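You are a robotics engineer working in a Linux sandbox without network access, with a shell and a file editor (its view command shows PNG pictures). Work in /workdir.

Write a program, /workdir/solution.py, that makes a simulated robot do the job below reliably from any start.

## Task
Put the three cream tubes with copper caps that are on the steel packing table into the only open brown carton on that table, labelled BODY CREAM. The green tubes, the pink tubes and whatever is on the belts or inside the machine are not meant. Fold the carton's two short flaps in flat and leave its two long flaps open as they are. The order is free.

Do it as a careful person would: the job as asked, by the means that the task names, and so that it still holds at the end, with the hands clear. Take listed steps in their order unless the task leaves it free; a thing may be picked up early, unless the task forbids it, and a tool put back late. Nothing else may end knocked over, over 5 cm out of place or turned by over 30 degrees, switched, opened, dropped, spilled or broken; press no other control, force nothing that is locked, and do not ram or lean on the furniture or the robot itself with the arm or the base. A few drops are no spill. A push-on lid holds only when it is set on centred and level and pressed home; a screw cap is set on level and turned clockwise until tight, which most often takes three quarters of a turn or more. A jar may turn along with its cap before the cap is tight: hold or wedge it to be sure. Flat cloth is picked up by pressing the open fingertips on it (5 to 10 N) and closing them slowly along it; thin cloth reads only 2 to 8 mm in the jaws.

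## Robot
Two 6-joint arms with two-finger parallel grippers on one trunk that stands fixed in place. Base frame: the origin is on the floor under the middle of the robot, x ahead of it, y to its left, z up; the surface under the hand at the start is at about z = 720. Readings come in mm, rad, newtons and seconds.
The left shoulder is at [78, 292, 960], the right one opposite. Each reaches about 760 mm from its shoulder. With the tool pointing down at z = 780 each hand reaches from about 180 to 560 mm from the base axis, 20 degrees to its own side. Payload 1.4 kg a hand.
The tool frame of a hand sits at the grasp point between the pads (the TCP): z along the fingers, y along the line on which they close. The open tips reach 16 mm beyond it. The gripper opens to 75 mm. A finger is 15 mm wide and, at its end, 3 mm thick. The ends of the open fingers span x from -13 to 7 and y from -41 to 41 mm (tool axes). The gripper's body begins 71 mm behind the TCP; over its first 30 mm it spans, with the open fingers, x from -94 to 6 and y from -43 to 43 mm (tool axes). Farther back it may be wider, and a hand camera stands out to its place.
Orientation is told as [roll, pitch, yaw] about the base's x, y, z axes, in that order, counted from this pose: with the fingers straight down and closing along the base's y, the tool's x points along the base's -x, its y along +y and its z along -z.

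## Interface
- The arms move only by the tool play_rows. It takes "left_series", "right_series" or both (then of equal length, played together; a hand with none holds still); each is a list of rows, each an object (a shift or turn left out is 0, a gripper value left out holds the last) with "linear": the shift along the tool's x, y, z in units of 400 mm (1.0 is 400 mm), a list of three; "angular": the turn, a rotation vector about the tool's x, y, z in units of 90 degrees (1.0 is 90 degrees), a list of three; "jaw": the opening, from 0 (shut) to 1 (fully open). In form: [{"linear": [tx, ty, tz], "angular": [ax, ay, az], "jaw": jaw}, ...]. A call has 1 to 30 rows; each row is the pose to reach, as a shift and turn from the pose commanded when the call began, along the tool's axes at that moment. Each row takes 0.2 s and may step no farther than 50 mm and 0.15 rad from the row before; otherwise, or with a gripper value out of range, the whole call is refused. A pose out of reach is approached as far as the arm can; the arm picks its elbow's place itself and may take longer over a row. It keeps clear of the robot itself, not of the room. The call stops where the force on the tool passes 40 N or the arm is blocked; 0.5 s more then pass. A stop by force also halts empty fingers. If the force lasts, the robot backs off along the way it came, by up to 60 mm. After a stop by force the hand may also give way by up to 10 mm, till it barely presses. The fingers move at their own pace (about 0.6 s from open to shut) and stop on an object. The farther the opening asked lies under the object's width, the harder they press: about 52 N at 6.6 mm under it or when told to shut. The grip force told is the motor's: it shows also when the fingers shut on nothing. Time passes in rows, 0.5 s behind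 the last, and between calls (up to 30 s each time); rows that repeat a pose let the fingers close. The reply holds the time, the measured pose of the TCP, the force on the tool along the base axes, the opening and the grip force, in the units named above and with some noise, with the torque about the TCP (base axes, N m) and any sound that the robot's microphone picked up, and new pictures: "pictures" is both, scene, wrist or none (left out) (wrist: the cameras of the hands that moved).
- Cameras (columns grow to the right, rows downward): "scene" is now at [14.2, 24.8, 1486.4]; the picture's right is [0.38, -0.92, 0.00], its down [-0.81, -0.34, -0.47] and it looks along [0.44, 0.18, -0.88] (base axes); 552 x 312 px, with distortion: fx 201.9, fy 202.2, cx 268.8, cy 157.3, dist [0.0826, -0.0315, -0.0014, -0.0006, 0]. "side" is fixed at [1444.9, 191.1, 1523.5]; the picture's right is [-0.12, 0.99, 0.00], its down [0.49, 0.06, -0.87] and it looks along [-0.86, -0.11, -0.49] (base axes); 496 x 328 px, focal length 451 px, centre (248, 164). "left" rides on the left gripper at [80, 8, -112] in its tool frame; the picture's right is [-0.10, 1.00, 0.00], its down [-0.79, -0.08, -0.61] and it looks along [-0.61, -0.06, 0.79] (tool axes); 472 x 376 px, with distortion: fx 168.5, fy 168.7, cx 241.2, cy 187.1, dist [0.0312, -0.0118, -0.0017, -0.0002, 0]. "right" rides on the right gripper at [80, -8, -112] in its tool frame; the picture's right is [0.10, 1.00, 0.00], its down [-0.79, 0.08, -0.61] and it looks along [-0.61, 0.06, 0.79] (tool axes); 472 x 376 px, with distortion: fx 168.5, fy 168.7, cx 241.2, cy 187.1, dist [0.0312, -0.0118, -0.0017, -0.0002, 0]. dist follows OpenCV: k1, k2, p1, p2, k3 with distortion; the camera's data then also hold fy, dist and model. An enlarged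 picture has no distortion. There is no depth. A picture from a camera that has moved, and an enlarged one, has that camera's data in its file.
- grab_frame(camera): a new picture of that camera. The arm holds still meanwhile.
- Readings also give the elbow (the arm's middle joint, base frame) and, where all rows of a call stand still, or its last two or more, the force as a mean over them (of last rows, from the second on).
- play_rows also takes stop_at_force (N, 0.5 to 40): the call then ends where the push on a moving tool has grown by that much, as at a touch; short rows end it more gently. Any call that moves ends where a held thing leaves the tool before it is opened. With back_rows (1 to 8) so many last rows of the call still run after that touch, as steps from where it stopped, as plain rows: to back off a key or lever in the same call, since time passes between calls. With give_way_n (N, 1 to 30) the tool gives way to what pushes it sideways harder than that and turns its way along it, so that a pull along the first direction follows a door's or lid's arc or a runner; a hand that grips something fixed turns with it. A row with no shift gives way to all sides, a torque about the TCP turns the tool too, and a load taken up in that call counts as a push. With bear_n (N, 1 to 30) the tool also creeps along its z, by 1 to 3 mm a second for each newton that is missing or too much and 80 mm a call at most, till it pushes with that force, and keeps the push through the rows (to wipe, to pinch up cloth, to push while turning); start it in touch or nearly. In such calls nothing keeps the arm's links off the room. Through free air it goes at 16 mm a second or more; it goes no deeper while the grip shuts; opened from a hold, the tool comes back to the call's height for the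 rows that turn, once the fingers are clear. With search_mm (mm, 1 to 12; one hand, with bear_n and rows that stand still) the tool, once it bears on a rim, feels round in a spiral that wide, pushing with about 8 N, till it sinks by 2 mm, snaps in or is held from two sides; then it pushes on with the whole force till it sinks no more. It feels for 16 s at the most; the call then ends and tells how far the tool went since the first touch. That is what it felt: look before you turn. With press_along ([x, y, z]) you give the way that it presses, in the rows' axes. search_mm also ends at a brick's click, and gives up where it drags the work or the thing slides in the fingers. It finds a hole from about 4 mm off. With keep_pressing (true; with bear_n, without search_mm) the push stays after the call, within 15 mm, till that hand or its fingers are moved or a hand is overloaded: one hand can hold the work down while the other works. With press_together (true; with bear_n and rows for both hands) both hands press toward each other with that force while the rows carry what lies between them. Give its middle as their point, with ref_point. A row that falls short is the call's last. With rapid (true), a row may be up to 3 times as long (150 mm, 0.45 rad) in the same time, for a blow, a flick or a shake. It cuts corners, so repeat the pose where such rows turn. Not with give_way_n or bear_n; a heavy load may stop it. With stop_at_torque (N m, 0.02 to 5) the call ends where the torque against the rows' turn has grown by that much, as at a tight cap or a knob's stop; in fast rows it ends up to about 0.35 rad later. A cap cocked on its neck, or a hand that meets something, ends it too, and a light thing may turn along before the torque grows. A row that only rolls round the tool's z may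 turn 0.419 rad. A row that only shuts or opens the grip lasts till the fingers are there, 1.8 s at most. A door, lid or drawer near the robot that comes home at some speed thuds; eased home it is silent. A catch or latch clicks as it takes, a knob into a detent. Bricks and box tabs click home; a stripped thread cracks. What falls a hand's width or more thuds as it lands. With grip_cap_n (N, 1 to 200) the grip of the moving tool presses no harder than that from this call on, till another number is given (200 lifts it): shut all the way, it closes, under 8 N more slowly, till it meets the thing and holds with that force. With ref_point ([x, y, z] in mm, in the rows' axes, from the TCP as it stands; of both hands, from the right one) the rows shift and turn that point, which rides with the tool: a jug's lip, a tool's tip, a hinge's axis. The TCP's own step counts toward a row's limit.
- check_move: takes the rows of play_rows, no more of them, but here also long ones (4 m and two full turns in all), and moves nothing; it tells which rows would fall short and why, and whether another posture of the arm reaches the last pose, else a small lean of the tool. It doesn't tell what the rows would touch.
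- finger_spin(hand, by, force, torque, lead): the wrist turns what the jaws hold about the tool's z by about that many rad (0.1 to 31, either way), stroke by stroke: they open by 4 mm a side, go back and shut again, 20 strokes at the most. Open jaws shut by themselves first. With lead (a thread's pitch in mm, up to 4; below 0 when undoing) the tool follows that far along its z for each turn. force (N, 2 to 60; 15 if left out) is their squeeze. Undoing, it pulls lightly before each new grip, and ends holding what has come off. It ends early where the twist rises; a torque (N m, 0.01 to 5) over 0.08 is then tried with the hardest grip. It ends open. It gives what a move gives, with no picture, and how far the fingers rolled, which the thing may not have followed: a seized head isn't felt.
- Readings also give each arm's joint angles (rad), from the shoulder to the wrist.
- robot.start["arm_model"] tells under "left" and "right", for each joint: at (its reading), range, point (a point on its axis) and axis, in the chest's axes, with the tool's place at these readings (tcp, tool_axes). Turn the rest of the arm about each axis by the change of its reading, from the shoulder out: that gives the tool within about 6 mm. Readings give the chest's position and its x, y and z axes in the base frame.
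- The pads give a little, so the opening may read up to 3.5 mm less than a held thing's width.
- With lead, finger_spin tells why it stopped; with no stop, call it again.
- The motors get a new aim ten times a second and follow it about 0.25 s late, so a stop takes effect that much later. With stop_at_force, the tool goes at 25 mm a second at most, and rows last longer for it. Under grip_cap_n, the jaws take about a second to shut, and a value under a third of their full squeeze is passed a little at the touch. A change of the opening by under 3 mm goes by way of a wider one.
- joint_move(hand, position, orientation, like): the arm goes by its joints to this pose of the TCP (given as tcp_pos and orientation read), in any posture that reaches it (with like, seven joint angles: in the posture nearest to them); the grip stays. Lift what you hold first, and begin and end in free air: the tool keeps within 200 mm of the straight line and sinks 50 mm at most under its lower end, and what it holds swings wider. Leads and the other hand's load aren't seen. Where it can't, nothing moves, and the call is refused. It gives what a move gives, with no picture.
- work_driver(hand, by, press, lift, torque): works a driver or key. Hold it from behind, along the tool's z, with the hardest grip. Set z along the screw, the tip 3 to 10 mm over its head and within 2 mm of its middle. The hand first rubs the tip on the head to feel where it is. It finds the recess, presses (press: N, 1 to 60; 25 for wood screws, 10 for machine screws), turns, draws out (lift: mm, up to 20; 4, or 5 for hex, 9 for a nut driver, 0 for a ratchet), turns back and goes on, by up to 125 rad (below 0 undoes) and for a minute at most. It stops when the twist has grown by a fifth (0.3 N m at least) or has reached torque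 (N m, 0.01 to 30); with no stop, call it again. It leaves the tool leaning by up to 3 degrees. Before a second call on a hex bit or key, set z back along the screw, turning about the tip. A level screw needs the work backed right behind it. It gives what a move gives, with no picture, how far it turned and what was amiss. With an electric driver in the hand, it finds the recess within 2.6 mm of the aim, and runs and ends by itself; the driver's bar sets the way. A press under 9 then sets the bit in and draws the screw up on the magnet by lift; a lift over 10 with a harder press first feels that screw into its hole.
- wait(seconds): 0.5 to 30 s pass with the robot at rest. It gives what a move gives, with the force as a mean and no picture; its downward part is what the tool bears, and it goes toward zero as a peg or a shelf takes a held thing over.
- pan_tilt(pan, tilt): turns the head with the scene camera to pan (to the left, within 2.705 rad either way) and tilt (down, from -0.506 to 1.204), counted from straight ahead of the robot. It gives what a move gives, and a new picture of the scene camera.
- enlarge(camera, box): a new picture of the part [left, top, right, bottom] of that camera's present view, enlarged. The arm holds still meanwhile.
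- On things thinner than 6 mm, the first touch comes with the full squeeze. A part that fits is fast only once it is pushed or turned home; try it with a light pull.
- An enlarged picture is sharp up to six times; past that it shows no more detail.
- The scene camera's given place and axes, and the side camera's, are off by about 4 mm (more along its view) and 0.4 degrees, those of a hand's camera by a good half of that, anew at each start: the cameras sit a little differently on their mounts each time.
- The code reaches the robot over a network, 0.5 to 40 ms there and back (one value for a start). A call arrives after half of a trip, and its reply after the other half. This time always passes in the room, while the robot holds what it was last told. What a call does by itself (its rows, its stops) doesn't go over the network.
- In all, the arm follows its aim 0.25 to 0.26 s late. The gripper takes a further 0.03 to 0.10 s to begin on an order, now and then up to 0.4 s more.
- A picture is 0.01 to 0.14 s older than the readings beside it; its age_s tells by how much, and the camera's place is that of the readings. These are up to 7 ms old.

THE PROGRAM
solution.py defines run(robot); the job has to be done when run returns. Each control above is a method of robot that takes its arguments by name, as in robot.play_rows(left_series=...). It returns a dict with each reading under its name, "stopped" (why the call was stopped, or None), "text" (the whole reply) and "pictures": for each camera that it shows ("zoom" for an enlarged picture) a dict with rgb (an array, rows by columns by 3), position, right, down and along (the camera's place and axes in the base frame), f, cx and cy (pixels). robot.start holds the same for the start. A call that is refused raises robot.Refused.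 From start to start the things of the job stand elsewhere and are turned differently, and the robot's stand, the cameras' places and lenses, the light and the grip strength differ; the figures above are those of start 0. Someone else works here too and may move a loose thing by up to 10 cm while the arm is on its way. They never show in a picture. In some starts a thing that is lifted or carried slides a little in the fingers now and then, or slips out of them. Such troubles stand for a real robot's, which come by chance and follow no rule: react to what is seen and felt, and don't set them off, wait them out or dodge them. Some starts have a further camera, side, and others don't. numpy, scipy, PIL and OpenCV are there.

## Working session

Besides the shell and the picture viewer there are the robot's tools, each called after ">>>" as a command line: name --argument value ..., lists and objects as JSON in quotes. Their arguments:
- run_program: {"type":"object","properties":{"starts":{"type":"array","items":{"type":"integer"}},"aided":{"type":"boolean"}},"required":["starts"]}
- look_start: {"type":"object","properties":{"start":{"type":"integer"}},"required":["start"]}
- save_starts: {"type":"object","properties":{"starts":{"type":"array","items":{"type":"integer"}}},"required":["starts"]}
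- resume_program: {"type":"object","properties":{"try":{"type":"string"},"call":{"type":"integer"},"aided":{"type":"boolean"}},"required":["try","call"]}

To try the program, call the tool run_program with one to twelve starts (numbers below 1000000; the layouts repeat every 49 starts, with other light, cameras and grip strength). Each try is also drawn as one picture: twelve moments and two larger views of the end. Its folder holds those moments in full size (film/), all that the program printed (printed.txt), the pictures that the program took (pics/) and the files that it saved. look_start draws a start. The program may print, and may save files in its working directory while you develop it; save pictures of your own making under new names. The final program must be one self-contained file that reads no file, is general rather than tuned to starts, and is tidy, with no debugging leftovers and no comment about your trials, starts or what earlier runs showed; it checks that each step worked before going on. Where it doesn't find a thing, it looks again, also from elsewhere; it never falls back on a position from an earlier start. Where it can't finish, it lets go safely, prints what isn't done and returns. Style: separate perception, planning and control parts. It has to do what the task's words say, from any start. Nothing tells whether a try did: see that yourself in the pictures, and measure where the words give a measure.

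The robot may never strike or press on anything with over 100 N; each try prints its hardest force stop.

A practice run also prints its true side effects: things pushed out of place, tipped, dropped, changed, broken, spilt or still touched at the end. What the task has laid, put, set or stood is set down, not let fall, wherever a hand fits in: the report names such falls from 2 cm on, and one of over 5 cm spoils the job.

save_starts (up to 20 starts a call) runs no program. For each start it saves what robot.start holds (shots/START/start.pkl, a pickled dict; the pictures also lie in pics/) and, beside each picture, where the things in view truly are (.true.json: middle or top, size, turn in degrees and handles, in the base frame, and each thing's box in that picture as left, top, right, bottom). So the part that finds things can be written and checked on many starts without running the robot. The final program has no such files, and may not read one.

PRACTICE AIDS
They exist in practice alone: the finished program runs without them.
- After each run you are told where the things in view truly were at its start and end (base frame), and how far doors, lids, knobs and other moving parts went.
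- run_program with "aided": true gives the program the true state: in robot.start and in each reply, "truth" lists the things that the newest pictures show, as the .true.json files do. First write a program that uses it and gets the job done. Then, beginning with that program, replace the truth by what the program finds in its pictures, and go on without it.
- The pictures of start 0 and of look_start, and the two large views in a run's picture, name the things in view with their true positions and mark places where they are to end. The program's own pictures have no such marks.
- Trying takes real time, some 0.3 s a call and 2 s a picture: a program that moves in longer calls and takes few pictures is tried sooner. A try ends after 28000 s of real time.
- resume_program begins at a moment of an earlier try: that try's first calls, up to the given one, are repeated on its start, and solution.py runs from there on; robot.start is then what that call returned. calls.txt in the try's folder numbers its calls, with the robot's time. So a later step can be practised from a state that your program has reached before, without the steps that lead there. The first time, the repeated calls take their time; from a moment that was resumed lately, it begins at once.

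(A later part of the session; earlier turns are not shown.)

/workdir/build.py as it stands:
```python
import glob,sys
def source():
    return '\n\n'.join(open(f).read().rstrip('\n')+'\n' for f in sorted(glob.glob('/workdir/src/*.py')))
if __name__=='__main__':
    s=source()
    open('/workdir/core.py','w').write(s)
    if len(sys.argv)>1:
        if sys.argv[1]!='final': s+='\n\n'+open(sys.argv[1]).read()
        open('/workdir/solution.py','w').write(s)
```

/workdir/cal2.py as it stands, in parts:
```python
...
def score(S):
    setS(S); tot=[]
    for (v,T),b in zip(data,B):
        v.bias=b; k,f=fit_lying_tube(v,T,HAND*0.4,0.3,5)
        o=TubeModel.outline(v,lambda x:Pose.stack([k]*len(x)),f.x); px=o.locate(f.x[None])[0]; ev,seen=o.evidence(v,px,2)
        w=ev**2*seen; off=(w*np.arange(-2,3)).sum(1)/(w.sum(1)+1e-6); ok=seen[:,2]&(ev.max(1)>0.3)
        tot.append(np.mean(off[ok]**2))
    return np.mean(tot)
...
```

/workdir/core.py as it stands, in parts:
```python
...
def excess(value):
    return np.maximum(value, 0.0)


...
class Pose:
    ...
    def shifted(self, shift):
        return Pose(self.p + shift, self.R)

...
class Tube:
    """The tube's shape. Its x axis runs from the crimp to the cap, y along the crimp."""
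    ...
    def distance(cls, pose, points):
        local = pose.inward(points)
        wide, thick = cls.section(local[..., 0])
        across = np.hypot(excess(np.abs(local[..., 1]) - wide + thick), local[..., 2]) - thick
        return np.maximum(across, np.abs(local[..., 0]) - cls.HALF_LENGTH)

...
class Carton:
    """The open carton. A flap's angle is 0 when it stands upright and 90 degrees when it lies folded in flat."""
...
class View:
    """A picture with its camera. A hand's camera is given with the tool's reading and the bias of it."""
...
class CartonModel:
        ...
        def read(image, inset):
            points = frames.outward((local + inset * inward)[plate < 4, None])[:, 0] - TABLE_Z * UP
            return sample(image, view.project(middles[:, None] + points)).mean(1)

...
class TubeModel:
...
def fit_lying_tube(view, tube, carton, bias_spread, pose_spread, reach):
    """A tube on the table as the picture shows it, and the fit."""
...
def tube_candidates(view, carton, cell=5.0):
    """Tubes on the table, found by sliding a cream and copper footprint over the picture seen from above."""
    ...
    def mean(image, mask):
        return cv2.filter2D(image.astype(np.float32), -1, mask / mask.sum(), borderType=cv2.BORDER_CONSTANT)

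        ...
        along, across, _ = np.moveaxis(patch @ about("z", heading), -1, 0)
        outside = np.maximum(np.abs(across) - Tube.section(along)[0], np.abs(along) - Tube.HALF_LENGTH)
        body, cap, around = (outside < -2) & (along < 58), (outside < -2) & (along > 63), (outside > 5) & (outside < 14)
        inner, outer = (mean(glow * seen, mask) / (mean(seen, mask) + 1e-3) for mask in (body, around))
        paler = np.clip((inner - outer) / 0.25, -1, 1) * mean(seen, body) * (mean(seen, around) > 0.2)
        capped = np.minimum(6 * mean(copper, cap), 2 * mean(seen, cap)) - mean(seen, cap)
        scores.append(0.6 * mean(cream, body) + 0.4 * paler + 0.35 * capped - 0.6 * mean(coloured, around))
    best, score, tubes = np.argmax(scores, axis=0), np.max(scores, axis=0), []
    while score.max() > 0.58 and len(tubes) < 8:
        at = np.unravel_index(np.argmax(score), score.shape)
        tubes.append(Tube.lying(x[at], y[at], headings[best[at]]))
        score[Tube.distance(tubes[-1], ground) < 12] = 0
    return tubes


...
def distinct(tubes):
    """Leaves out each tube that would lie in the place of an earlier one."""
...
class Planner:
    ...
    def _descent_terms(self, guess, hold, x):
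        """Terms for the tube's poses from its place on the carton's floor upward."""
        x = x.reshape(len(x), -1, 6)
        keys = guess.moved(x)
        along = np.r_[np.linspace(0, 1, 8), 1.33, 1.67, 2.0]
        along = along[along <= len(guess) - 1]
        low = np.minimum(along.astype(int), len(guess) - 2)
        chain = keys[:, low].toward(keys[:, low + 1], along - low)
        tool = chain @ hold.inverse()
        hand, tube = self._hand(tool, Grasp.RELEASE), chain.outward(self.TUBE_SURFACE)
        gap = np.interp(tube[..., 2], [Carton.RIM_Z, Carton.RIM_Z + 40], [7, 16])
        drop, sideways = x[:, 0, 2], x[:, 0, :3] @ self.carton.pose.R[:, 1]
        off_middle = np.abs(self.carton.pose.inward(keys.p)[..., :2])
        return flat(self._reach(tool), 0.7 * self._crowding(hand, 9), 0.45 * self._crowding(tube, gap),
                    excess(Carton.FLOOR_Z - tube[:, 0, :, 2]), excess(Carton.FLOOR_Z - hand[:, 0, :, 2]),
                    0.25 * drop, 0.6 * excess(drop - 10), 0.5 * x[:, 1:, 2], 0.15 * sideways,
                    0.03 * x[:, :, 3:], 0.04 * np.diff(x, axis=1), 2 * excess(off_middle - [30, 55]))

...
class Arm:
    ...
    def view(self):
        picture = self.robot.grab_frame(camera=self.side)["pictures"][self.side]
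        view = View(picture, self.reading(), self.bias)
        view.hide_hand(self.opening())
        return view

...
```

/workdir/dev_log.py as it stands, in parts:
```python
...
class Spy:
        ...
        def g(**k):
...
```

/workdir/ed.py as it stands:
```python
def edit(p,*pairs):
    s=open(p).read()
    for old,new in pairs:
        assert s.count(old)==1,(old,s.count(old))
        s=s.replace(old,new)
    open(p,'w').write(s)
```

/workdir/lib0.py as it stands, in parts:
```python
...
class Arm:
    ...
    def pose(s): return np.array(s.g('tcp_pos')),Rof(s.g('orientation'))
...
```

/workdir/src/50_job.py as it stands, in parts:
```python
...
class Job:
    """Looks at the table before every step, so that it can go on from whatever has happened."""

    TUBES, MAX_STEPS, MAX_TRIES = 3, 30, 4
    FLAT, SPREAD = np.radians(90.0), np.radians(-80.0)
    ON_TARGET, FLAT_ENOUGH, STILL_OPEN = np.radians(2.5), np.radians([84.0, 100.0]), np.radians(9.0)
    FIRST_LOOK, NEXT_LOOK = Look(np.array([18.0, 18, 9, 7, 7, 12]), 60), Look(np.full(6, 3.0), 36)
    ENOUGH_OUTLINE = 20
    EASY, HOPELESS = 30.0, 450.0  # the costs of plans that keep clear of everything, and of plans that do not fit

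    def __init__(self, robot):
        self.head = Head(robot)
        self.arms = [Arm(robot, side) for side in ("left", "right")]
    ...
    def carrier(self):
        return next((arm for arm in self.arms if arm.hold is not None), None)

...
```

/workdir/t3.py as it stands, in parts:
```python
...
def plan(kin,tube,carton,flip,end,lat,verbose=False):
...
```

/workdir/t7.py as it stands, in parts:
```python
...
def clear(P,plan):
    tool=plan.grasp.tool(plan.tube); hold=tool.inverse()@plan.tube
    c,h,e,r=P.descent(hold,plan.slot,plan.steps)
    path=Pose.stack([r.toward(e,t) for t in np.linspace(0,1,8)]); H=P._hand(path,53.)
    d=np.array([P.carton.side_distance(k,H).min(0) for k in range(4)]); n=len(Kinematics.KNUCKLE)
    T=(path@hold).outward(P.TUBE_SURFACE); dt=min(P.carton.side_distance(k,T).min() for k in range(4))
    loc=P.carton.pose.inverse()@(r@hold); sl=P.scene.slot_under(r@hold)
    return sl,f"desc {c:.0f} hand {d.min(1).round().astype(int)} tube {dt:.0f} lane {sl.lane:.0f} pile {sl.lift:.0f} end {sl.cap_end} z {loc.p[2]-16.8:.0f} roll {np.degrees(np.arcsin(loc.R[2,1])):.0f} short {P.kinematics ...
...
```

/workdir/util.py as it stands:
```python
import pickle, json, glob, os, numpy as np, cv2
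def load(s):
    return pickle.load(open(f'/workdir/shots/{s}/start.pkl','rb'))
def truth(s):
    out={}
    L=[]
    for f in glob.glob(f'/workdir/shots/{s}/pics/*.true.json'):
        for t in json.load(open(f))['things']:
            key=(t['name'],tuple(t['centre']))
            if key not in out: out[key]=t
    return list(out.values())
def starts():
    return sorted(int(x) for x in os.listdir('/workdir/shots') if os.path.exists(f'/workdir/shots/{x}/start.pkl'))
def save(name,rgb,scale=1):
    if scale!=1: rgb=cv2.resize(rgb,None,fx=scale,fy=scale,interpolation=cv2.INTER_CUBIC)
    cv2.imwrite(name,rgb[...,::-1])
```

```bash
cd /workdir; head -30 t5.py; echo -----; cat t7.py; tail -5 t7.out
```

```text
from core import *
import util,sys,time
def layout(s):
    d=util.load(s); T=util.truth(s)
    c=[t for t in T if 'cardboard' in t['name']][0]; carton=Carton(*c['centre'][:2],np.radians(c['yaw']))
    tubes=[Tube.lying(t[0],t[1]-6,-np.pi/2) for t in sorted([t['centre'] for t in T if t['name']=='body cream tube'],key=lambda c:(c[1]>0,-c[0]))]
    K={side:Kinematics(d['arm_model'][side],np.array(d['chest position'])) for side in('left','right')}
    return carton,tubes,K
def sw(P,side,target):
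    w=P.swing(side,target)
    tool,so,_=P.flap_contact(side,w.way,w.angles,w.orientations,w.offset); hp=P._hand(tool,0)
    return w.cost,f"c={w.cost:.0f} off={w.offset:.0f} so={np.degrees(so).max():.0f} tilt={np.degrees(np.arccos(-tool.R[[0,-1],2,2])).round()} clr={[round(P.carton.side_distance(k,hp).min()) for k in range(4) if k!=side]} short={P.kinematics.shortfall(tool).max():.0f}"
if __name__=='__main__':
  for s in [0,6,8,10,15,19,20,23,24,40,45,48]:
    carton,tubes,K=layout(s); t0=time.time()
    for side in(0,1):
        best=min(sw(Planner(K[a],np.zeros(6),Scene(carton.with_flap(1-side,np.pi/2) if side else carton,[],[])),side,np.pi/2)+(a,) for a in K)
        if best[0]>22: print(s,side,best[2],best[1])
  print(time.time()-t0)
-----
from t5 import *
import core
class A:
    def __init__(s,K,side): s.kinematics=K; s.side=side
    def planner(s,scene): return Planner(s.kinematics,np.zeros(6),scene)
def clear(P,plan):
    tool=plan.grasp.tool(plan.tube); hold=tool.inverse()@plan.tube
    c,h,e,r=P.descent(hold,plan.slot,plan.steps)
    path=Pose.stack([r.toward(e,t) for t in np.linspace(0,1,8)]); H=P._hand(path,53.)
    d=np.array([P.carton.side_distance(k,H).min(0) for k in range(4)]); n=len(Kinematics.KNUCKLE)
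    T=(path@hold).outward(P.TUBE_SURFACE); dt=min(P.carton.side_distance(k,T).min() for k in range(4))
    loc=P.carton.pose.inverse()@(r@hold); sl=P.scene.slot_under(r@hold)
    return sl,f"desc {c:.0f} hand {d.min(1).round().astype(int)} tube {dt:.0f} lane {sl.lane:.0f} pile {sl.lift:.0f} end {sl.cap_end} z {loc.p[2]-16.8:.0f} roll {np.degrees(np.arcsin(loc.R[2,1])):.0f} short {P.kinematics.shortfall(path).max():.0f}"
for s in [int(a) for a in sys.argv[1:]] or util.starts():
    carton,tubes,K=layout(s); arms=[A(K[a],a) for a in K]; scene=Scene(carton,tubes,[]); t0=time.time()
    print('start',s,carton.pose.p[:2],round(np.degrees(carton.heading)))
    while scene.loose:
        plan,arm=plan_transfer(arms,scene); carton=scene.carton
        spread=[(plan_transfer(arms,replace(scene,carton=carton.with_flap(side,Job.SPREAD)))[0].cost,side) for side in(0,1) if plan.cost>Job.EASY and carton.flaps[side]>Job.SPREAD+0.3]
        cost,side=min(spread,default=(np.inf,None))
        if cost<0.7*plan.cost: print('  spread',side,round(plan.cost),round(cost)); scene.carton=carton.with_flap(side,Job.SPREAD); continue
        sl,txt=clear(arm.planner(scene),plan)
        print(f"  {arm.side} cost {plan.cost:.0f} flip {int(plan.grasp.flipped)} want {plan.slot.lane:.0f}",txt,flush=True)
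        scene.loose.remove(plan.tube); scene.packed.append(sl)
  spread 0 196 131
  spread 1 131 65
  right total 65 cost 44 flip False lane 34.0 hand [78  1  1 24] knuckle [117 113 122  85] rest [-3. 14. 35.] short 0
  left total 21 cost 8 flip False lane -34.0 hand [35  9 22  9] knuckle [113  51 126  12] rest [  1. -17.  21.] short 0
  right total 13 cost 13 flip False lane 0.0 hand [78  1 16 16] knuckle [126 121 131  91] rest [-2.  0. 45.] short 0
```

```bash
cd /workdir; grep -n "lowered" -B12 -A3 runs/024_start42/trace.txt | sed -n '18,36p' | cut -c1-200; grep -c "thud" runs/02[234]*/trace.txt | tr '\n' ' '; grep "let_go.*thud" runs/02[01234]*/trace.txt | cut -c1-150; python3 - <<'E'
import util; print(util.starts())
E
```

```text
67-   descent cost 23 rest [-2.4 11.4 21.6] 
68-      place left t=119.4 p=[422.4  41.6 869.6] lag=[ 3.4  0.8 -0.9] o=42.0  
69-   #15 held d=[ 0.1  0.4 -0.2 -0.6 -0.2  0.2] tip [ 27.2   2.1 -12.6] sup 0.93/45 
70-   #15 carton [427.5  16.2] 78.6 flaps [-35.3 -36.3 -35.5 -36.9] +-[1.3 1.7] bias [ -1.2 -10.8  -6.8  -3.2  -2.3  -4.7] sup 0.93/62 
71-   descent cost 23 rest [-2.2 10.9 21.4] 
72-      lower left t=120.8 p=[425.4  39.8 849.7] lag=[ 2.7  2.6 -2.1] o=42.0  
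73-      lower left t=121.8 p=[425.8  39.6 831.3] lag=[ 1.5  2.7 -3.7] o=42.0  
74-      lower left t=122.7 p=[424.2  41.4 808.6] lag=[ 2.2  0.8 -0.9] o=42.0  
75-      lower left t=123.5 p=[424.7  39.5 799.8] lag=[ 1.3  2.7 -3.5] o=42.0  
76-      lower left t=124.2 p=[424.2  41.4 790. ] lag=[ 1.5  0.7 -1.7] o=42.0  
77-      lower left t=124.9 p=[425.8  40.1 784. ] lag=[-0.5  2.  -3.7] o=42.0  
78-      lower left t=125.7 p=[426.2  37.7 780.9] lag=[-1.2  4.4 -8.6] o=42.0  
79:   lowered: tube at [421.7  12.6 773.7] 
80-      let_go left t=126.7 p=[425.8  39.3 778.7] lag=[-0.8  2.8 -6.4] o=52.5  
81-      withdraw left t=129.2 p=[421.7  44.5 929.2] lag=[ 0.5 -0.1  7.8] o=52.5  
82-   #16 carton [427.5  16.2] 78.6 flaps [-35.2 -36.4 -36.2 -36.4] +-[0.8 1.7] bias [ -1.1 -11.2  -5.8  -3.5  -3.1  -4.8] sup 0.93/95 
--
103-   #23 held d=[ 0.4  0.1 -0.1 -0.3  0.1 -0.4] tip [ 31.5   1.5 -11.2] sup 0.80/44 
104-   #23 carton [427.6  16.2] 78.6 flaps [-35.  -36.1 -35.5 -36.2] +-[1.7 1.3] bias [ 0.2 -2.9 -1.9  1.8 -1.1 -5.1] sup 0.89/61 
runs/022_start18/trace.txt:0 runs/022_start22/trace.txt:0 runs/022_start23/trace.txt:1 runs/022_start25/trace.txt:1 runs/022_start27/trace.txt:0 runs/022_start28/trace.txt:0 runs/022_start30/trace.txt:1 runs/022_start33/trace.txt:0 runs/023_start18/trace.txt:0 runs/023_start22/trace.txt:1 runs/023_start34/trace.txt:0 runs/023_start35/trace.txt:1 runs/023_start38/trace.txt:0 runs/023_start39/trace.txt:2 runs/023_start41/trace.txt:0 runs/023_start42/trace.txt:0 runs/023_start44/trace.txt:0 runs/023_start46/trace.txt:1 runs/024_start196/trace.txt:0 runs/024_start202/trace.txt:1 runs/024_start215/trace.txt:1 runs/024_start236/trace.txt:0 runs/024_start241/trace.txt:0 runs/024_start244/trace.txt:0 runs/024_start39/trace.txt:0 runs/024_start42/trace.txt:0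 runs/023_start39/trace.txt:      let_go left t=135.7 p=[268.8 203.4 738.1] lag=[ 0.3 -0.5 -0.1] o=52.8  ['heard: thud, thud']
runs/024_start202/trace.txt:      let_go right t=214.8 p=[563.5   6.2 824.9] lag=[ 1.1  1.4 -6.9] o=50.3  ['heard: thud']
[0, 1, 2, 3, 4, 5, 6, 7, 8, 9, 10, 11, 12, 13, 14, 15, 16, 17, 18, 19, 20, 21, 22, 23, 24, 25, 26, 27, 28, 29, 30, 31, 33, 34, 35, 36, 37, 38, 39, 40, 41, 42, 43, 44, 45, 46, 47, 48]
```

```bash
cd /workdir; cp core.py core_bg.py; python3 - <<'E'
from ed import edit
edit('src/30_planning.py',
("""        drop, sideways = x[:, 0, 2], x[:, 0, :3] @ self.carton.pose.R[:, 1]
""","""        pile, drop, sideways = guess.p[0, 2] - Tube.REST_HEIGHT, x[:, 0, 2], x[:, 0, :3] @ self.carton.pose.R[:, 1]
"""),
("excess(Carton.FLOOR_Z - tube[:, 0, :, 2]), excess(","excess(pile - tube[:, 0, :, 2]), excess("))
E
python3 build.py
sed -i 's/roll {np.degrees(np.arcsin(loc.R\[2,1\])):.0f}/pitch {np.degrees(np.arcsin(loc.R[2,0])):.0f} roll {np.degrees(np.arcsin(loc.R[2,1])):.0f}/' t7.py
sed 's/from core import/from core_bg import/' t5.py > t5bg.py; sed 's/from t5 import/from t5bg import/; s/^import core//' t7.py > t7bg.py
export OMP_NUM_THREADS=1 OPENBLAS_NUM_THREADS=1
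(python3 t7.py > a.out 2>&1 &) ; timeout 570 python3 t7bg.py > b.out 2>&1; grep -c start a.out b.out
```

```text
a.out:8
b.out:8
```

```bash
cd /workdir; pkill -f t7.py; paste -d'|' <(cut -c1-200 b.out | sed -E 's/hand \[[^]]*\]//; s/short 0//') <(sed -E 's/hand \[[^]]*\]//; s/short 0//' a.out) | head -40
```

```text
start 0 [506.  96.] 175|start 0 [506.  96.] 175
  left cost 28 flip 0 want -34 desc 27  tube 7 lane -12 pile 0 end 0 z 12 pitch 9 roll -4 |  left cost 28 flip 0 want -34 desc 27  tube 7 lane -12 pile 0 end 0 z 12 pitch 9 roll -4 
  spread 0 123 50|  spread 0 127 66
  left cost 50 flip 1 want 34 desc 30  tube 7 lane 20 pile 16 end 1 z 19 pitch -10 roll -16 |  left cost 66 flip 1 want 34 desc 42  tube 6 lane 17 pile 17 end 1 z 20 pitch -7 roll -15 
  right cost 18 flip 0 want 0 desc 13  tube 7 lane 2 pile 35 end 0 z 37 pitch 8 roll -1 |  right cost 22 flip 0 want -34 desc 14  tube 6 lane -27 pile 34 end 0 z 35 pitch 7 roll -13 
start 1 [457. 103.] -75|start 1 [457. 103.] -75
  right cost 20 flip 0 want 34 desc 13  tube 6 lane 14 pile 0 end 1 z 5 pitch 8 roll -3 |  right cost 20 flip 0 want 34 desc 13  tube 6 lane 14 pile 0 end 1 z 5 pitch 8 roll -3 
  left cost 39 flip 1 want -34 desc 28  tube 7 lane -15 pile 17 end 0 z 10 pitch 2 roll -7 |  left cost 39 flip 1 want -34 desc 28  tube 7 lane -15 pile 17 end 0 z 10 pitch 2 roll -7 
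  right cost 15 flip 0 want 0 desc 15  tube 7 lane 1 pile 37 end 1 z 37 pitch 13 roll -2 |  right cost 16 flip 0 want 0 desc 15  tube 7 lane 4 pile 36 end 1 z 41 pitch 8 roll -6 
start 2 [413. 114.] -159|start 2 [413. 114.] -159
  left cost 24 flip 1 want 34 desc 11  tube 7 lane 19 pile 0 end 1 z 8 pitch 1 roll -11 |  left cost 24 flip 1 want 34 desc 11  tube 7 lane 19 pile 0 end 1 z 8 pitch 1 roll -11 
  spread 0 71 16|  spread 0 71 16
  right cost 16 flip 0 want -34 desc 11  tube 7 lane -23 pile 10 end 0 z 6 pitch 9 roll -8 |  right cost 16 flip 0 want -34 desc 11  tube 7 lane -23 pile 10 end 0 z 6 pitch 9 roll -8 
  right cost 6 flip 0 want 34 desc 5  tube 7 lane 22 pile 21 end 0 z 22 pitch 7 roll 9 |  right cost 9 flip 0 want 34 desc 6  tube 7 lane 22 pile 21 end 0 z 23 pitch 5 roll 8 
start 3 [367. 122.] -23|start 3 [367. 122.] -23
  right cost 24 flip 1 want 34 desc 12  tube 7 lane 22 pile 0 end 1 z 9 pitch -1 roll -13 |  right cost 24 flip 1 want 34 desc 12  tube 7 lane 22 pile 0 end 1 z 9 pitch -1 roll -13 
  spread 0 45 6|  spread 0 45 6
  left cost 6 flip 0 want -34 desc 5  tube 7 lane -25 pile 0 end 1 z 6 pitch 7 roll 14 |  left cost 6 flip 0 want -34 desc 5  tube 7 lane -25 pile 0 end 1 z 6 pitch 7 roll 14 
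  right cost 1 flip 0 want 0 desc 1  tube 7 lane -1 pile 18 end 0 z 19 pitch 7 roll -2 |  right cost 0 flip 0 want 0 desc 1  tube 7 lane -1 pile 18 end 0 z 19 pitch 7 roll -1 
start 4 [423.  54.] -134|start 4 [423.  54.] -134
  left cost 24 flip 1 want 34 desc 10  tube 7 lane 19 pile 0 end 0 z 7 pitch 1 roll 11 |  left cost 24 flip 1 want 34 desc 10  tube 7 lane 19 pile 0 end 0 z 7 pitch 1 roll 11 
  spread 0 70 6|  spread 0 70 6
  right cost 6 flip 0 want -34 desc 4  tube 8 lane -24 pile 0 end 0 z 4 pitch 8 roll -7 |  right cost 6 flip 0 want -34 desc 4  tube 8 lane -24 pile 0 end 0 z 4 pitch 8 roll -7 
  right cost 1 flip 1 want 0 desc 1  tube 7 lane -0 pile 19 end 1 z 21 pitch 17 roll 1 |  right cost 4 flip 1 want 0 desc 1  tube 7 lane -0 pile 19 end 1 z 21 pitch 8 roll -0 
start 5 [524.  27.] -84|start 5 [524.  27.] -84
  right cost 10 flip 0 want 34 desc 9  tube 7 lane 17 pile 0 end 1 z 5 pitch 7 roll -10 |  right cost 10 flip 0 want 34 desc 9  tube 7 lane 17 pile 0 end 1 z 5 pitch 7 roll -10 
  left cost 36 flip 0 want -34 desc 36  tube 6 lane -7 pile 18 end 0 z 5 pitch 10 roll -3 |  left cost 36 flip 0 want -34 desc 36  tube 6 lane -7 pile 18 end 0 z 5 pitch 10 roll -3 
  right cost 18 flip 0 want 34 desc 18  tube 7 lane 25 pile 36 end 1 z 35 pitch 7 roll -18 |  right cost 13 flip 0 want 34 desc 13  tube 7 lane 28 pile 35 end 1 z 36 pitch 5 roll -15 
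start 6 [531.  -6.] 7|start 6 [531.  -6.] 7
  spread 1 116 11|  spread 1 116 11
  left cost 11 flip 0 want -34 desc 9  tube 7 lane -26 pile 0 end 1 z 8 pitch 8 roll 15 |  left cost 11 flip 0 want -34 desc 9  tube 7 lane -26 pile 0 end 1 z 8 pitch 8 roll 15 
  right cost 11 flip 0 want 34 desc 10  tube 7 lane 25 pile 0 end 1 z 10 pitch 11 roll -10 |  right cost 11 flip 0 want 34 desc 10  tube 7 lane 25 pile 0 end 1 z 10 pitch 11 roll -10 
  right cost 21 flip 1 want 34 desc 8  tube 7 lane 27 pile 21 end 0 z 27 pitch 24 roll -3 |  right cost 25 flip 0 want 0 desc 7  tube 6 lane -1 pile 27 end 1 z 32 pitch 1 roll -9 
start 7 [538.  25.] 66|start 7 [538.  25.] 66
  left cost 24 flip 1 want -34 desc 12  tube 7 lane -19 pile 0 end 0 z 7 pitch 4 roll -11 |  left cost 24 flip 1 want -34 desc 12  tube 7 lane -19 pile 0 end 0 z 7 pitch 4 roll -11 
  spread 1 170 57|  spread 1 170 57
  right cost 57 flip 0 want 34 desc 43  tube 4 lane 15 pile 15 end 1 z 13 pitch 16 roll -1 |  right cost 57 flip 0 want 34 desc 43  tube 4 lane 15 pile 15 end 1 z 13 pitch 16 roll -1 
  right cost 14 flip 1 want 0 desc 15  tube 7 lane 0 pile 35 end 0 z 36 pitch 27 roll -5 |  right cost 9 flip 0 want -34 desc 5  tube 7 lane -27 pile 21 end 1 z 25 pitch 8 roll 9 
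|start 8 [428. 108.] 167
|  right cost 7 flip 0 want -34 desc 6  tube 7 lane -23 pile 0 end 1 z 6 pitch 8 roll 11 
```

```bash
cd /workdir; sed -n '/def spoil/,/KINDS/p' w2.py; cat > w5.py <<'E'
import glob,logs,numpy as np
from core import *
rows=[]
for d in sorted(glob.glob('runs/02[0-4]*')):
    run=d.split('/')[1]
    try: L=logs.log(run)
    except Exception as ex: continue
    e=L[1]; rgb=np.asarray(e['pic']['rgb'],float); lv=rgb.mean(-1); v=View(e['pic']); c=Carton(*L[3]['carton'])
    import core
    # scores of the candidates
    src=open('core.py').read()
    cand=tube_candidates(v,c); f=[fit_lying_tube(v,k,c,np.zeros(6),9.,12)[1].support for k in cand]
    print(run,np.percentile(lv,[50,90,99.8]).round(),(rgb>253).mean((0,1)).round(2),(rgb[...,0].mean()/rgb[...,2].mean()).round(2),np.round(f,2))
E
python3 w5.py
```

```text
def spoil(rgb,kind):
    x=np.asarray(rgb,np.float32)
    if kind=='blue': x=x*[0.82,1,1.18]
    if kind=='warm': x=x*[1.17,1,0.82]
    if kind=='green': x=x*[0.93,1.1,0.93]
    if kind=='mag': x=x*[1.06,0.9,1.06]
    if kind=='dark': x=x*0.55+rng.normal(size=x.shape)*3
    if kind=='bright': x=x*1.35
    if kind=='blur': x=cv2.GaussianBlur(x,(0,0),1.3)+rng.normal(size=x.shape)*4
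    return np.clip(x,0,255).astype(np.uint8)
KINDS=sys.argv[2].split(',')
020_start101 [148. 204. 241.] [0. 0. 0.] 1.2 [0.89 0.91 0.96]
020_start107 [140. 200. 246.] [0. 0. 0.] 1.1 [0.89 0.9  0.92]
020_start111 [143. 211. 253.] [0.01 0.   0.  ] 1.1 [0.9  0.89 0.97]
020_start114 [140. 195. 253.] [0. 0. 0.] 1.08 [0.91 0.93 0.91]
020_start122 [127. 183. 241.] [0. 0. 0.] 1.17 [0.9  0.9  0.9  0.75]
020_start127 [117. 176. 225.] [0. 0. 0.] 1.11 [0.9  0.9  0.94]
020_start86 [118. 180. 235.] [0. 0. 0.] 1.09 [0.91 0.9  0.95]
021_start101 [148. 205. 242.] [0. 0. 0.] 1.2 [0.89 0.9  0.97]
021_start148 [129. 196. 236.] [0. 0. 0.] 1.05 [0.9  0.89 0.92]
021_start149 [144. 208. 253.] [0. 0. 0.] 1.09 [0.9  0.89 0.94]
021_start151 [117. 196. 254.] [0. 0. 0.] 1.05 [0.91 0.94 0.91]
021_start158 [128. 179. 227.] [0. 0. 0.] 1.08 [0.9  0.92 0.91]
021_start161 [147. 207. 249.] [0. 0. 0.] 1.05 [0.91 0.89 0.9 ]
021_start164 [146. 225. 255.] [0.03 0.01 0.  ] 1.18 [0.94 0.73 0.76]
021_start167 [151. 195. 241.] [0. 0. 0.] 1.14 [0.93 0.94 0.91 0.63 0.39]
022_start18 [115. 159. 218.] [0. 0. 0.] 0.98 [0.92 0.95 0.9  0.53]
022_start22 [131. 210. 249.] [0. 0. 0.] 1.03 [0.9  0.89 0.9  0.55]
022_start23 [112. 198. 247.] [0. 0. 0.] 1.01 [0.9  0.9  0.93]
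022_start25 [139. 207. 240.] [0. 0. 0.] 1.15 [0.9  0.89 0.91]
022_start27 [154. 219. 253.] [0.01 0.   0.  ] 1.05 [0.9  0.87 0.89]
022_start28 [127. 184. 227.] [0. 0. 0.] 1.14 [0.89 0.86 0.93 0.69]
022_start30 [122. 171. 228.] [0. 0. 0.] 1.05 [0.87 0.89 0.9 ]
022_start33 [128. 181. 216.] [0. 0. 0.] 1.03 [0.75 0.88 0.81]
023_start18 [116. 159. 218.] [0. 0. 0.] 0.98 [0.92 0.94 0.9  0.53]
023_start22 [131. 210. 249.] [0. 0. 0.] 1.03 [0.9  0.9  0.88 0.53]
023_start34 [137. 198. 253.] [0. 0. 0.] 1.01 [0.91 0.9  0.94]
023_start35 [112. 174. 222.] [0. 0. 0.] 1.06 [0.92 0.91 0.98]
023_start38 [132. 188. 248.] [0. 0. 0.] 1.08 [0.91 0.96 0.93]
023_start39 [151. 200. 247.] [0. 0. 0.] 1.02 [0.89 0.89 0.92]
023_start41 [132. 182. 228.] [0. 0. 0.] 1.08 [0.9  0.89 0.93]
023_start42 [166. 212. 255.] [0.01 0.   0.  ] 1.04 [0.92 0.89 0.85 0.47 0.53]
023_start44 [151. 197. 238.] [0. 0. 0.] 1.14 [0.92 0.88 0.89 0.49]
023_start46 [129. 183. 226.] [0. 0. 0.] 1.13 [0.89 0.9  0.91]
024_start196 [110. 158. 203.] [0. 0. 0.] 1.09 [0.89 0.91 0.88]
024_start202 [133. 189. 239.] [0. 0. 0.] 1.08 [0.9  0.9  0.89 0.68]
024_start215 [132. 212. 248.] [0. 0. 0.] 0.99 [0.88 0.87 0.9 ]
024_start236 [164. 211. 253.] [0.01 0.   0.  ] 1.08 [0.93 0.86 0.87 0.4 ]
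024_start241 [123. 191. 236.] [0. 0. 0.] 1.0 [0.89 0.9  0.91 0.58]
024_start244 [129. 177. 232.] [0.01 0.   0.  ] 1.34 [0.93 0.91 0.9 ]
024_start39 [151. 200. 247.] [0. 0. 0.] 1.02 [0.89 0.89 0.91]
024_start42 [167. 212. 255.] [0.01 0.   0.  ] 1.04 [0.93 0.89 0.83 0.47 0.53]
```

```bash
cd /workdir; cat > w6.py <<'E'
import glob,logs,sys,numpy as np
s=open('core.py').read().replace("while score.max() > 0.58","while score.max() > 0.40").replace("        score[Tube.distance(tubes[-1], ground) < 12] = 0","        tubes[-1].score=score[at]; score[Tube.distance(tubes[-1], ground) < 12] = 0")
exec(s)
for d in sorted(glob.glob('runs/02[0-4]*'))[int(sys.argv[1])::2]:
    run=d.split('/')[1]; L=logs.log(run)
    e=L[1]; v=View(e['pic']); c=Carton(*L[3]['carton'])
    cand=tube_candidates(v,c); f=[fit_lying_tube(v,k,c,np.zeros(6),9.,12) for k in cand]
    kept=distinct([t for t,_ in f])
    print(run,' '.join(f"{k.score:.2f}/{g.support:.2f}"+('' if i<3 else f"@{t.p[0]:.0f},{t.p[1]:.0f}"+('' if any(t is u for u in kept) else 'x')) for i,(k,(t,g)) in enumerate(zip(cand,f))))
E
export OMP_NUM_THREADS=1 OPENBLAS_NUM_THREADS=1; python3 w6.py 0 > o1.txt & python3 w6.py 1 > o2.txt; wait; cat o1.txt o2.txt | sort
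```

```text
020_start101 1.25/0.89 1.22/0.91 0.73/0.96 0.51/0.23@840,27 0.43/0.17@836,91x 0.42/0.46@866,-34x
020_start107 1.25/0.89 1.24/0.90 1.22/0.92 0.45/0.22@852,22
020_start111 1.30/0.90 1.25/0.89 0.67/0.97
020_start114 1.27/0.91 1.23/0.93 1.23/0.91
020_start122 1.25/0.90 1.21/0.90 1.21/0.90 0.64/0.75@652,-190x
020_start127 1.27/0.90 1.25/0.90 1.22/0.94 0.46/0.35@407,190 0.41/0.23@853,27
020_start86 1.28/0.91 1.23/0.90 0.79/0.95
021_start101 1.25/0.89 1.22/0.90 0.74/0.97 0.52/0.22@842,27 0.43/0.17@836,92x 0.42/0.46@866,-34x
021_start148 1.29/0.90 1.24/0.89 1.22/0.92
021_start149 1.29/0.90 1.25/0.89 1.19/0.94 0.42/0.42@502,-75x
021_start151 1.27/0.91 1.25/0.94 1.23/0.91 0.48/0.16@356,116
021_start158 1.26/0.90 1.26/0.92 1.22/0.91 0.47/0.35@769,77
021_start161 1.23/0.91 1.21/0.89 1.20/0.90 0.47/0.52@821,140 0.42/0.45@806,-38
021_start164 1.09/0.94 0.80/0.73 0.64/0.76
021_start167 1.26/0.93 1.24/0.94 1.24/0.91 0.65/0.63@456,-144x 0.64/0.39@803,-33 0.54/0.53@829,145 0.51/0.39@243,-480 0.45/0.16@814,110x
022_start18 1.27/0.92 1.23/0.95 1.23/0.90 0.65/0.53@505,-190x
022_start22 1.27/0.90 1.19/0.89 1.19/0.90 0.60/0.55@544,-145x 0.47/0.26@418,-133x
022_start23 1.28/0.90 1.23/0.90 1.20/0.93 0.54/0.52@551,-80x
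022_start25 1.28/0.90 1.24/0.89 1.20/0.91 0.58/0.44@369,-144x 0.55/0.49@514,-144x 0.40/0.25@844,25
022_start27 1.28/0.90 1.21/0.87 1.14/0.89 0.56/0.49@504,-140x 0.49/0.20@853,27
022_start28 1.26/0.89 1.22/0.86 1.21/0.93 0.67/0.69@545,-89x
022_start30 1.22/0.87 1.19/0.89 1.17/0.90 0.57/0.49@523,-190x 0.54/0.52@659,-198x
022_start33 1.19/0.75 1.17/0.88 1.16/0.81 0.51/0.43@554,-99x
023_start18 1.27/0.92 1.23/0.94 1.23/0.90 0.65/0.53@505,-190x
023_start22 1.24/0.90 1.19/0.90 1.19/0.88 0.59/0.53@544,-144x 0.47/0.25@418,-134x
023_start34 1.29/0.91 1.23/0.90 1.23/0.94 0.47/0.40@495,-135x 0.46/0.23@847,14
023_start35 1.29/0.92 1.26/0.91 0.83/0.98
023_start38 1.25/0.91 1.24/0.96 1.23/0.93 0.49/0.51@828,87
023_start39 1.23/0.89 1.23/0.89 1.21/0.92
023_start41 1.27/0.90 1.24/0.89 1.24/0.93 0.55/0.45@466,-94x
023_start42 1.21/0.92 1.12/0.89 1.07/0.85 0.70/0.47@812,-32 0.62/0.53@828,145 0.56/0.46@456,-145x 0.50/0.23@824,109 0.50/0.20@806,-0x
023_start44 1.24/0.92 1.18/0.88 1.09/0.89 0.69/0.49@824,84 0.51/0.23@815,50x
023_start46 1.28/0.89 1.24/0.90 1.21/0.91 0.53/0.42@563,-140x
024_start196 1.27/0.89 1.24/0.91 1.21/0.88
024_start202 1.21/0.90 1.21/0.90 1.19/0.89 0.66/0.68@654,-189x 0.46/0.27@815,130 0.43/0.30@747,114x 0.40/0.28@524,-184x
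024_start215 1.22/0.88 1.22/0.87 1.17/0.90
024_start236 1.24/0.93 1.07/0.86 0.96/0.87 0.83/0.40@777,91 0.45/0.39@775,-86 0.44/0.38@845,-92x
024_start241 1.25/0.89 1.24/0.90 1.20/0.91 0.60/0.58@555,-90x
024_start244 1.21/0.93 1.21/0.91 1.18/0.90
024_start39 1.24/0.89 1.23/0.89 1.21/0.91
024_start42 1.22/0.93 1.11/0.89 1.04/0.83 0.70/0.47@812,-32 0.61/0.53@828,145 0.54/0.45@456,-145x 0.52/0.19@806,0x 0.51/0.23@824,109
```

```bash
cd /workdir; python3 - <<'E'
from ed import edit
edit('src/20_perception.py',("while score.max() > 0.58","while score.max() > 0.48"))
edit('src/50_job.py',("FLAT, SPREAD = np.radians(90.0), np.radians(-80.0)","FLAT, SPREAD = np.radians(91.5), np.radians(-80.0)"))
E
cat > hooks.py <<'E'
_ft=find_tubes
def find_tubes(view,carton,wanted):
    r=_ft(view,carton,wanted)
    head=view.carrier.p[2]>1400
    if head: r=[t for t in r if t.p[1]<0] if BLIND[0] else [t for t in r if t.p[1]>0 or t.p[0]<XMID[0]]
    print('   find_tubes','head' if head else 'hand',[t.p[:2].round().tolist() for t in r])
    return r
BLIND=[1]; XMID=[0]; N=Counter()
_pick,_place,_swing=Job.pick,Job.place,Job.swing
def pick(self,arm,plan):
    N['pick']+=1
    if N['pick'] in(1,3):
        self.scene.loose.remove(plan.tube); plan.tube=plan.tube.shifted(np.array([[45,-50,0],[-25,-10,0]][N['pick']//2])); self.scene.loose.append(plan.tube); print('Looking HOOK tube shifted')
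    _pick(self,arm,plan)
def shift(self,dx,dy):
    c=self.scene.carton; self.scene.carton=Carton(c.x+dx,c.y+dy,c.heading+0.15,c.flaps); print('Looking HOOK carton shifted')
def place(self,arm):
    N['place']+=1
    if N['place']==2: shift(self,-50,60)
    _place(self,arm)
def swing(self,side,target):
    N['swing']+=target>0
    if N['swing']==1 and target>0: shift(self,-40,-45)
    _swing(self,side,target)
Job.pick,Job.place,Job.swing=pick,place,swing
_run2=run
def run(robot):
    N.clear(); _run2(robot)
E
cat dev_log.py hooks.py > dev_x2.py; python3 build.py dev_x2.py
```

```text
(no output)
```

>>> run_program --starts '[247,252,257]'

```text
start 247: the program ran to its end; ended at 571 s after 255 calls; force stops 0; side effects: none; picture: runs/025_start247/film.png
truly, at the start (base frame, mm): body cream tube middle [430.0, 404.0, 730.0], turned 0.0 degrees; cardboard carton middle [413.0, 114.0, 777.0], turned -159.0 degrees; body cream tube middle [370.0, -156.0, 730.0], turned 0.0 degrees; body cream tube middle [510.0, -156.0, 730.0], turned 0.0 degrees; left carton flap middle [518.0, 154.0, 859.0], turned to -35.0 degrees (shut 90.0, open 0.0); right carton flap middle [308.0, 74.0, 859.0], turned to -35.0 degrees (shut 90.0, open 0.0); tube cap middle [370.0, -236.0, 740.0], turned 0.0 degrees; front carton flap middle [381.0, 197.0, 862.0], turned to -35.0 degrees (shut 90.0, open 0.0); tube cap middle [510.0, -235.0, 740.0], turned 0.0 degrees; rubber stamp middle [470.0, -530.0, 759.0], turned -85.0 degrees; carton belt button middle [630.0, -445.0, 791.0], slid to -0.0 (shut 0.0, open 4.0); back carton flap middle [445.0, 31.0, 862.0], turned to -35.0 degrees (shut 90.0, open 0.0); lot card middle [335.0, -560.0, 721.0], turned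 -90.0 degrees; tube cap middle [430.0, 325.0, 740.0], turned 0.0 degrees; tray belt button middle [630.0, -505.0, 791.0], slid to -0.0 (shut 0.0, open 4.0); tube belt button middle [630.0, -565.0, 791.0], slid to -0.0 (shut 0.0, open 4.0)
truly, at the end (base frame, mm): body cream tube middle [410.0, 122.0, 757.0], turned 114.0 degrees; cardboard carton middle [412.0, 115.0, 777.0], turned -159.0 degrees; body cream tube middle [426.0, 105.0, 736.0], turned -70.0 degrees; body cream tube middle [403.0, 160.0, 736.0], turned -72.0 degrees; left carton flap middle [468.0, 137.0, 833.0], turned to 88.2 degrees (shut 90.0, open 0.0); right carton flap middle [356.0, 93.0, 832.0], turned to 89.3 degrees (shut 90.0, open 0.0); lot card middle [335.0, -560.0, 721.0], turned -90.0 degrees; tube cap middle [337.0, 727.0, 740.0], turned 178.0 degrees; rubber stamp middle [470.0, -530.0, 759.0], turned -85.0 degrees; front carton flap middle [380.0, 197.0, 862.0], turned to -34.8 degrees (shut 90.0, open 0.0); ink pad middle [460.0, -645.0, 728.0], turned -90.0 degrees; foot balm tube middle [340.0, 806.0, 730.0], turned 178.0 degrees
truly, parts that move: left carton flap turns from 90 (shut) to 0 (open) degrees: -35 at the start, -36 to 88.5 on the way, 88.2 at the end; right carton flap turns from 90 (shut) to 0 (open) degrees: -35 at the start, -75.7 to 89.3 on the way, 89.3 at the end; front carton flap turns from 90 (shut) to 0 (open) degrees: -35 at the start, -35 to -34.8 on the way, -34.8 at the end; carton belt button slides from 0 (shut) to 4 (open) mm: -0 at the start, -0 to -0 on the way, -0 at the end; back carton flap turns from 90 (shut) to 0 (open) degrees: -35 at the start, -35 to -34.8 on the way, -34.8 at the end; tray belt button slides from 0 (shut) to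 4 (open) mm: -0 at the start, -0 to -0 on the way, -0 at the end; tube belt button slides from 0 (shut) to 4 (open) mm: -0 at the start, -0 to -0 on the way, -0 at the end; belt speed switch turns from -40 (shut) to 40 (open) degrees: -40 at the start, -40 to -40 on the way, -40 at the end
Looking HOOK tube shifted
Looking again: the tube is not where it was
Looking HOOK tube shifted
Looking again: the tube may have been moved
Looking HOOK carton shifted
Looking again: the carton is not where it was
Looking HOOK carton shifted
Looking again: the carton is not where it was
Done: three tubes packed and both short flaps folded in.

start 252: the program ran to its end; ended at 575 s after 246 calls; force stops 0; side effects: none; picture: runs/025_start252/film.png
truly, at the start (base frame, mm): body cream tube middle [480.0, 304.0, 730.0], turned 0.0 degrees; cardboard carton middle [538.0, 25.0, 777.0], turned 66.0 degrees; body cream tube middle [420.0, -257.0, 730.0], turned 0.0 degrees; body cream tube middle [560.0, -256.0, 730.0], turned 0.0 degrees; left carton flap middle [492.0, -78.0, 859.0], turned to -35.0 degrees (shut 90.0, open 0.0); right carton flap middle [584.0, 128.0, 859.0], turned to -35.0 degrees (shut 90.0, open 0.0); back carton flap middle [457.0, 61.0, 862.0], turned to -35.0 degrees (shut 90.0, open 0.0); tube cap middle [388.0, 627.0, 740.0], turned 178.0 degrees; foot balm tube middle [390.0, 706.0, 730.0], turned 178.0 degrees; tube cap middle [420.0, -336.0, 740.0], turned 0.0 degrees; front carton flap middle [619.0, -11.0, 862.0], turned to -35.0 degrees (shut 90.0, open 0.0); tube cap middle [480.0, 225.0, 740.0], turned 0.0 degrees; foot balm tube middle [460.0, 704.0, 730.0], turned -6.0 degrees; tube cap middle [588.0, 629.0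, 755.0], turned 90.0 degrees
truly, at the end (base frame, mm): body cream tube middle [480.0, 304.0, 730.0], turned 0.0 degrees; cardboard carton middle [538.0, 25.0, 777.0], turned 66.0 degrees; body cream tube middle [523.0, 35.0, 736.0], turned -12.0 degrees; body cream tube middle [571.0, 21.0, 736.0], turned -18.0 degrees; left carton flap middle [514.0, -30.0, 831.0], turned to 91.4 degrees (shut 90.0, open 0.0); right carton flap middle [562.0, 80.0, 831.0], turned to 90.1 degrees (shut 90.0, open 0.0); tube cap middle [388.0, 627.0, 740.0], turned 178.0 degrees; lot card middle [385.0, -660.0, 721.0], turned -90.0 degrees; foot balm tube middle [390.0, 706.0, 730.0], turned 178.0 degrees; foot balm tube middle [460.0, 704.0, 730.0], turned -6.0 degrees; rubber stamp middle [520.0, -630.0, 759.0], turned -85.0 degrees
truly, parts that move: left carton flap turns from 90 (shut) to 0 (open) degrees: -35 at the start, -78.5 to 91.6 on the way, 91.4 at the end; right carton flap turns from 90 (shut) to 0 (open) degrees: -35 at the start, -80.6 to 90.1 on the way, 90.1 at the end; back carton flap turns from 90 (shut) to 0 (open) degrees: -35 at the start, -35 to -34.9 on the way, -34.9 at the end; front carton flap turns from 90 (shut) to 0 (open) degrees: -35 at the start, -35 to -34.9 on the way, -34.9 at the end; front carton flap turns from 90 (shut) to 0 (open) degrees: -35 at the start, -35 to -35 on the way, -35 at the end; front carton flap turns from 90 (shut) to 0 (open) degrees: -8 at the start, -8 to -8 on the way, -8 at the end; front carton flap turns from 90 (shut) to 0 (open) degrees: -35 at the start, -35 to -34.9 on the way, -34.9 at the end; carton belt button slides from 0 (shut) to 4 (open) mm: -0 at the start, -0 to -0 on the way, -0 at the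 end
Looking HOOK tube shifted
Looking again: the tube is not where it was
Looking HOOK tube shifted
Looking again: the tube may have been moved
Looking HOOK carton shifted
Looking again: the carton is not where it was
Looking HOOK carton shifted
Looking again: the carton is not where it was
Done: three tubes packed and both short flaps folded in.

start 257: the program ran to its end; ended at 628 s after 283 calls; force stops 0; side effects: none; picture: runs/025_start257/film.png
truly, at the start (base frame, mm): body cream tube middle [430.0, 354.0, 730.0], turned 0.0 degrees; cardboard carton middle [409.0, 136.0, 777.0], turned -104.0 degrees; body cream tube middle [370.0, -207.0, 730.0], turned 0.0 degrees; body cream tube middle [510.0, -206.0, 730.0], turned 0.0 degrees; left carton flap middle [437.0, 245.0, 859.0], turned to -35.0 degrees (shut 90.0, open 0.0); right carton flap middle [381.0, 27.0, 859.0], turned to -35.0 degrees (shut 90.0, open 0.0); front carton flap middle [323.0, 158.0, 862.0], turned to -35.0 degrees (shut 90.0, open 0.0); back carton flap middle [495.0, 114.0, 862.0], turned to -35.0 degrees (shut 90.0, open 0.0); tube cap middle [430.0, 275.0, 740.0], turned 0.0 degrees; tube cap middle [370.0, -286.0, 740.0], turned 0.0 degrees; tube cap middle [510.0, -285.0, 740.0], turned 0.0 degrees
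truly, at the end (base frame, mm): body cream tube middle [411.0, 135.0, 758.0], turned 160.0 degrees; cardboard carton middle [409.0, 136.0, 777.0], turned -104.0 degrees; body cream tube middle [451.0, 138.0, 736.0], turned -13.0 degrees; body cream tube middle [394.0, 144.0, 736.0], turned -11.0 degrees; left carton flap middle [424.0, 194.0, 832.0], turned to 89.4 degrees (shut 90.0, open 0.0); right carton flap middle [394.0, 77.0, 832.0], turned to 89.1 degrees (shut 90.0, open 0.0); lot card middle [335.0, -610.0, 721.0], turned -90.0 degrees; tube cap middle [338.0, 677.0, 740.0], turned 178.0 degrees; rubber stamp middle [470.0, -580.0, 759.0], turned -85.0 degrees; foot balm tube middle [340.0, 756.0, 730.0], turned 178.0 degrees; front carton flap middle [323.0, 157.0, 862.0], turned to -34.8 degrees (shut 90.0, open 0.0); ink pad middle [460.0, -695.0, 728.0], turned -90.0 degrees; foot balm tube middle [410.0, 754.0, 730.0], turned -6.0 degrees
truly, parts that move: left carton flap turns from 90 (shut) to 0 (open) degrees: -35 at the start, -74.6 to 89.6 on the way, 89.4 at the end; right carton flap turns from 90 (shut) to 0 (open) degrees: -35 at the start, -78.2 to 89.1 on the way, 89.1 at the end; front carton flap turns from 90 (shut) to 0 (open) degrees: -35 at the start, -35 to -34.8 on the way, -34.8 at the end; back carton flap turns from 90 (shut) to 0 (open) degrees: -35 at the start, -35 to -34.8 on the way, -34.8 at the end; carton belt button slides from 0 (shut) to 4 (open) mm: -0 at the start, -0 to -0 on the way, -0 at the end; tray belt button slides from 0 (shut) to 4 (open) mm: -0 at the start, -0 to -0 on the way, -0 at the end; belt speed switch turns from -40 (shut) to 40 (open) degrees: -40 at the start, -40 to -40 on the way, -40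 at the end; tube belt button slides from 0 (shut) to 4 (open) mm: -0 at the start, -0 to -0 on the way, -0 at the end
Looking HOOK tube shifted
Looking again: the tube is not where it was
Looking HOOK tube shifted
Looking again: the tube may have been moved
Looking HOOK carton shifted
Looking again: the carton is not where it was
Looking HOOK carton shifted
Looking again: the carton is not where it was
Done: three tubes packed and both short flaps folded in.
```

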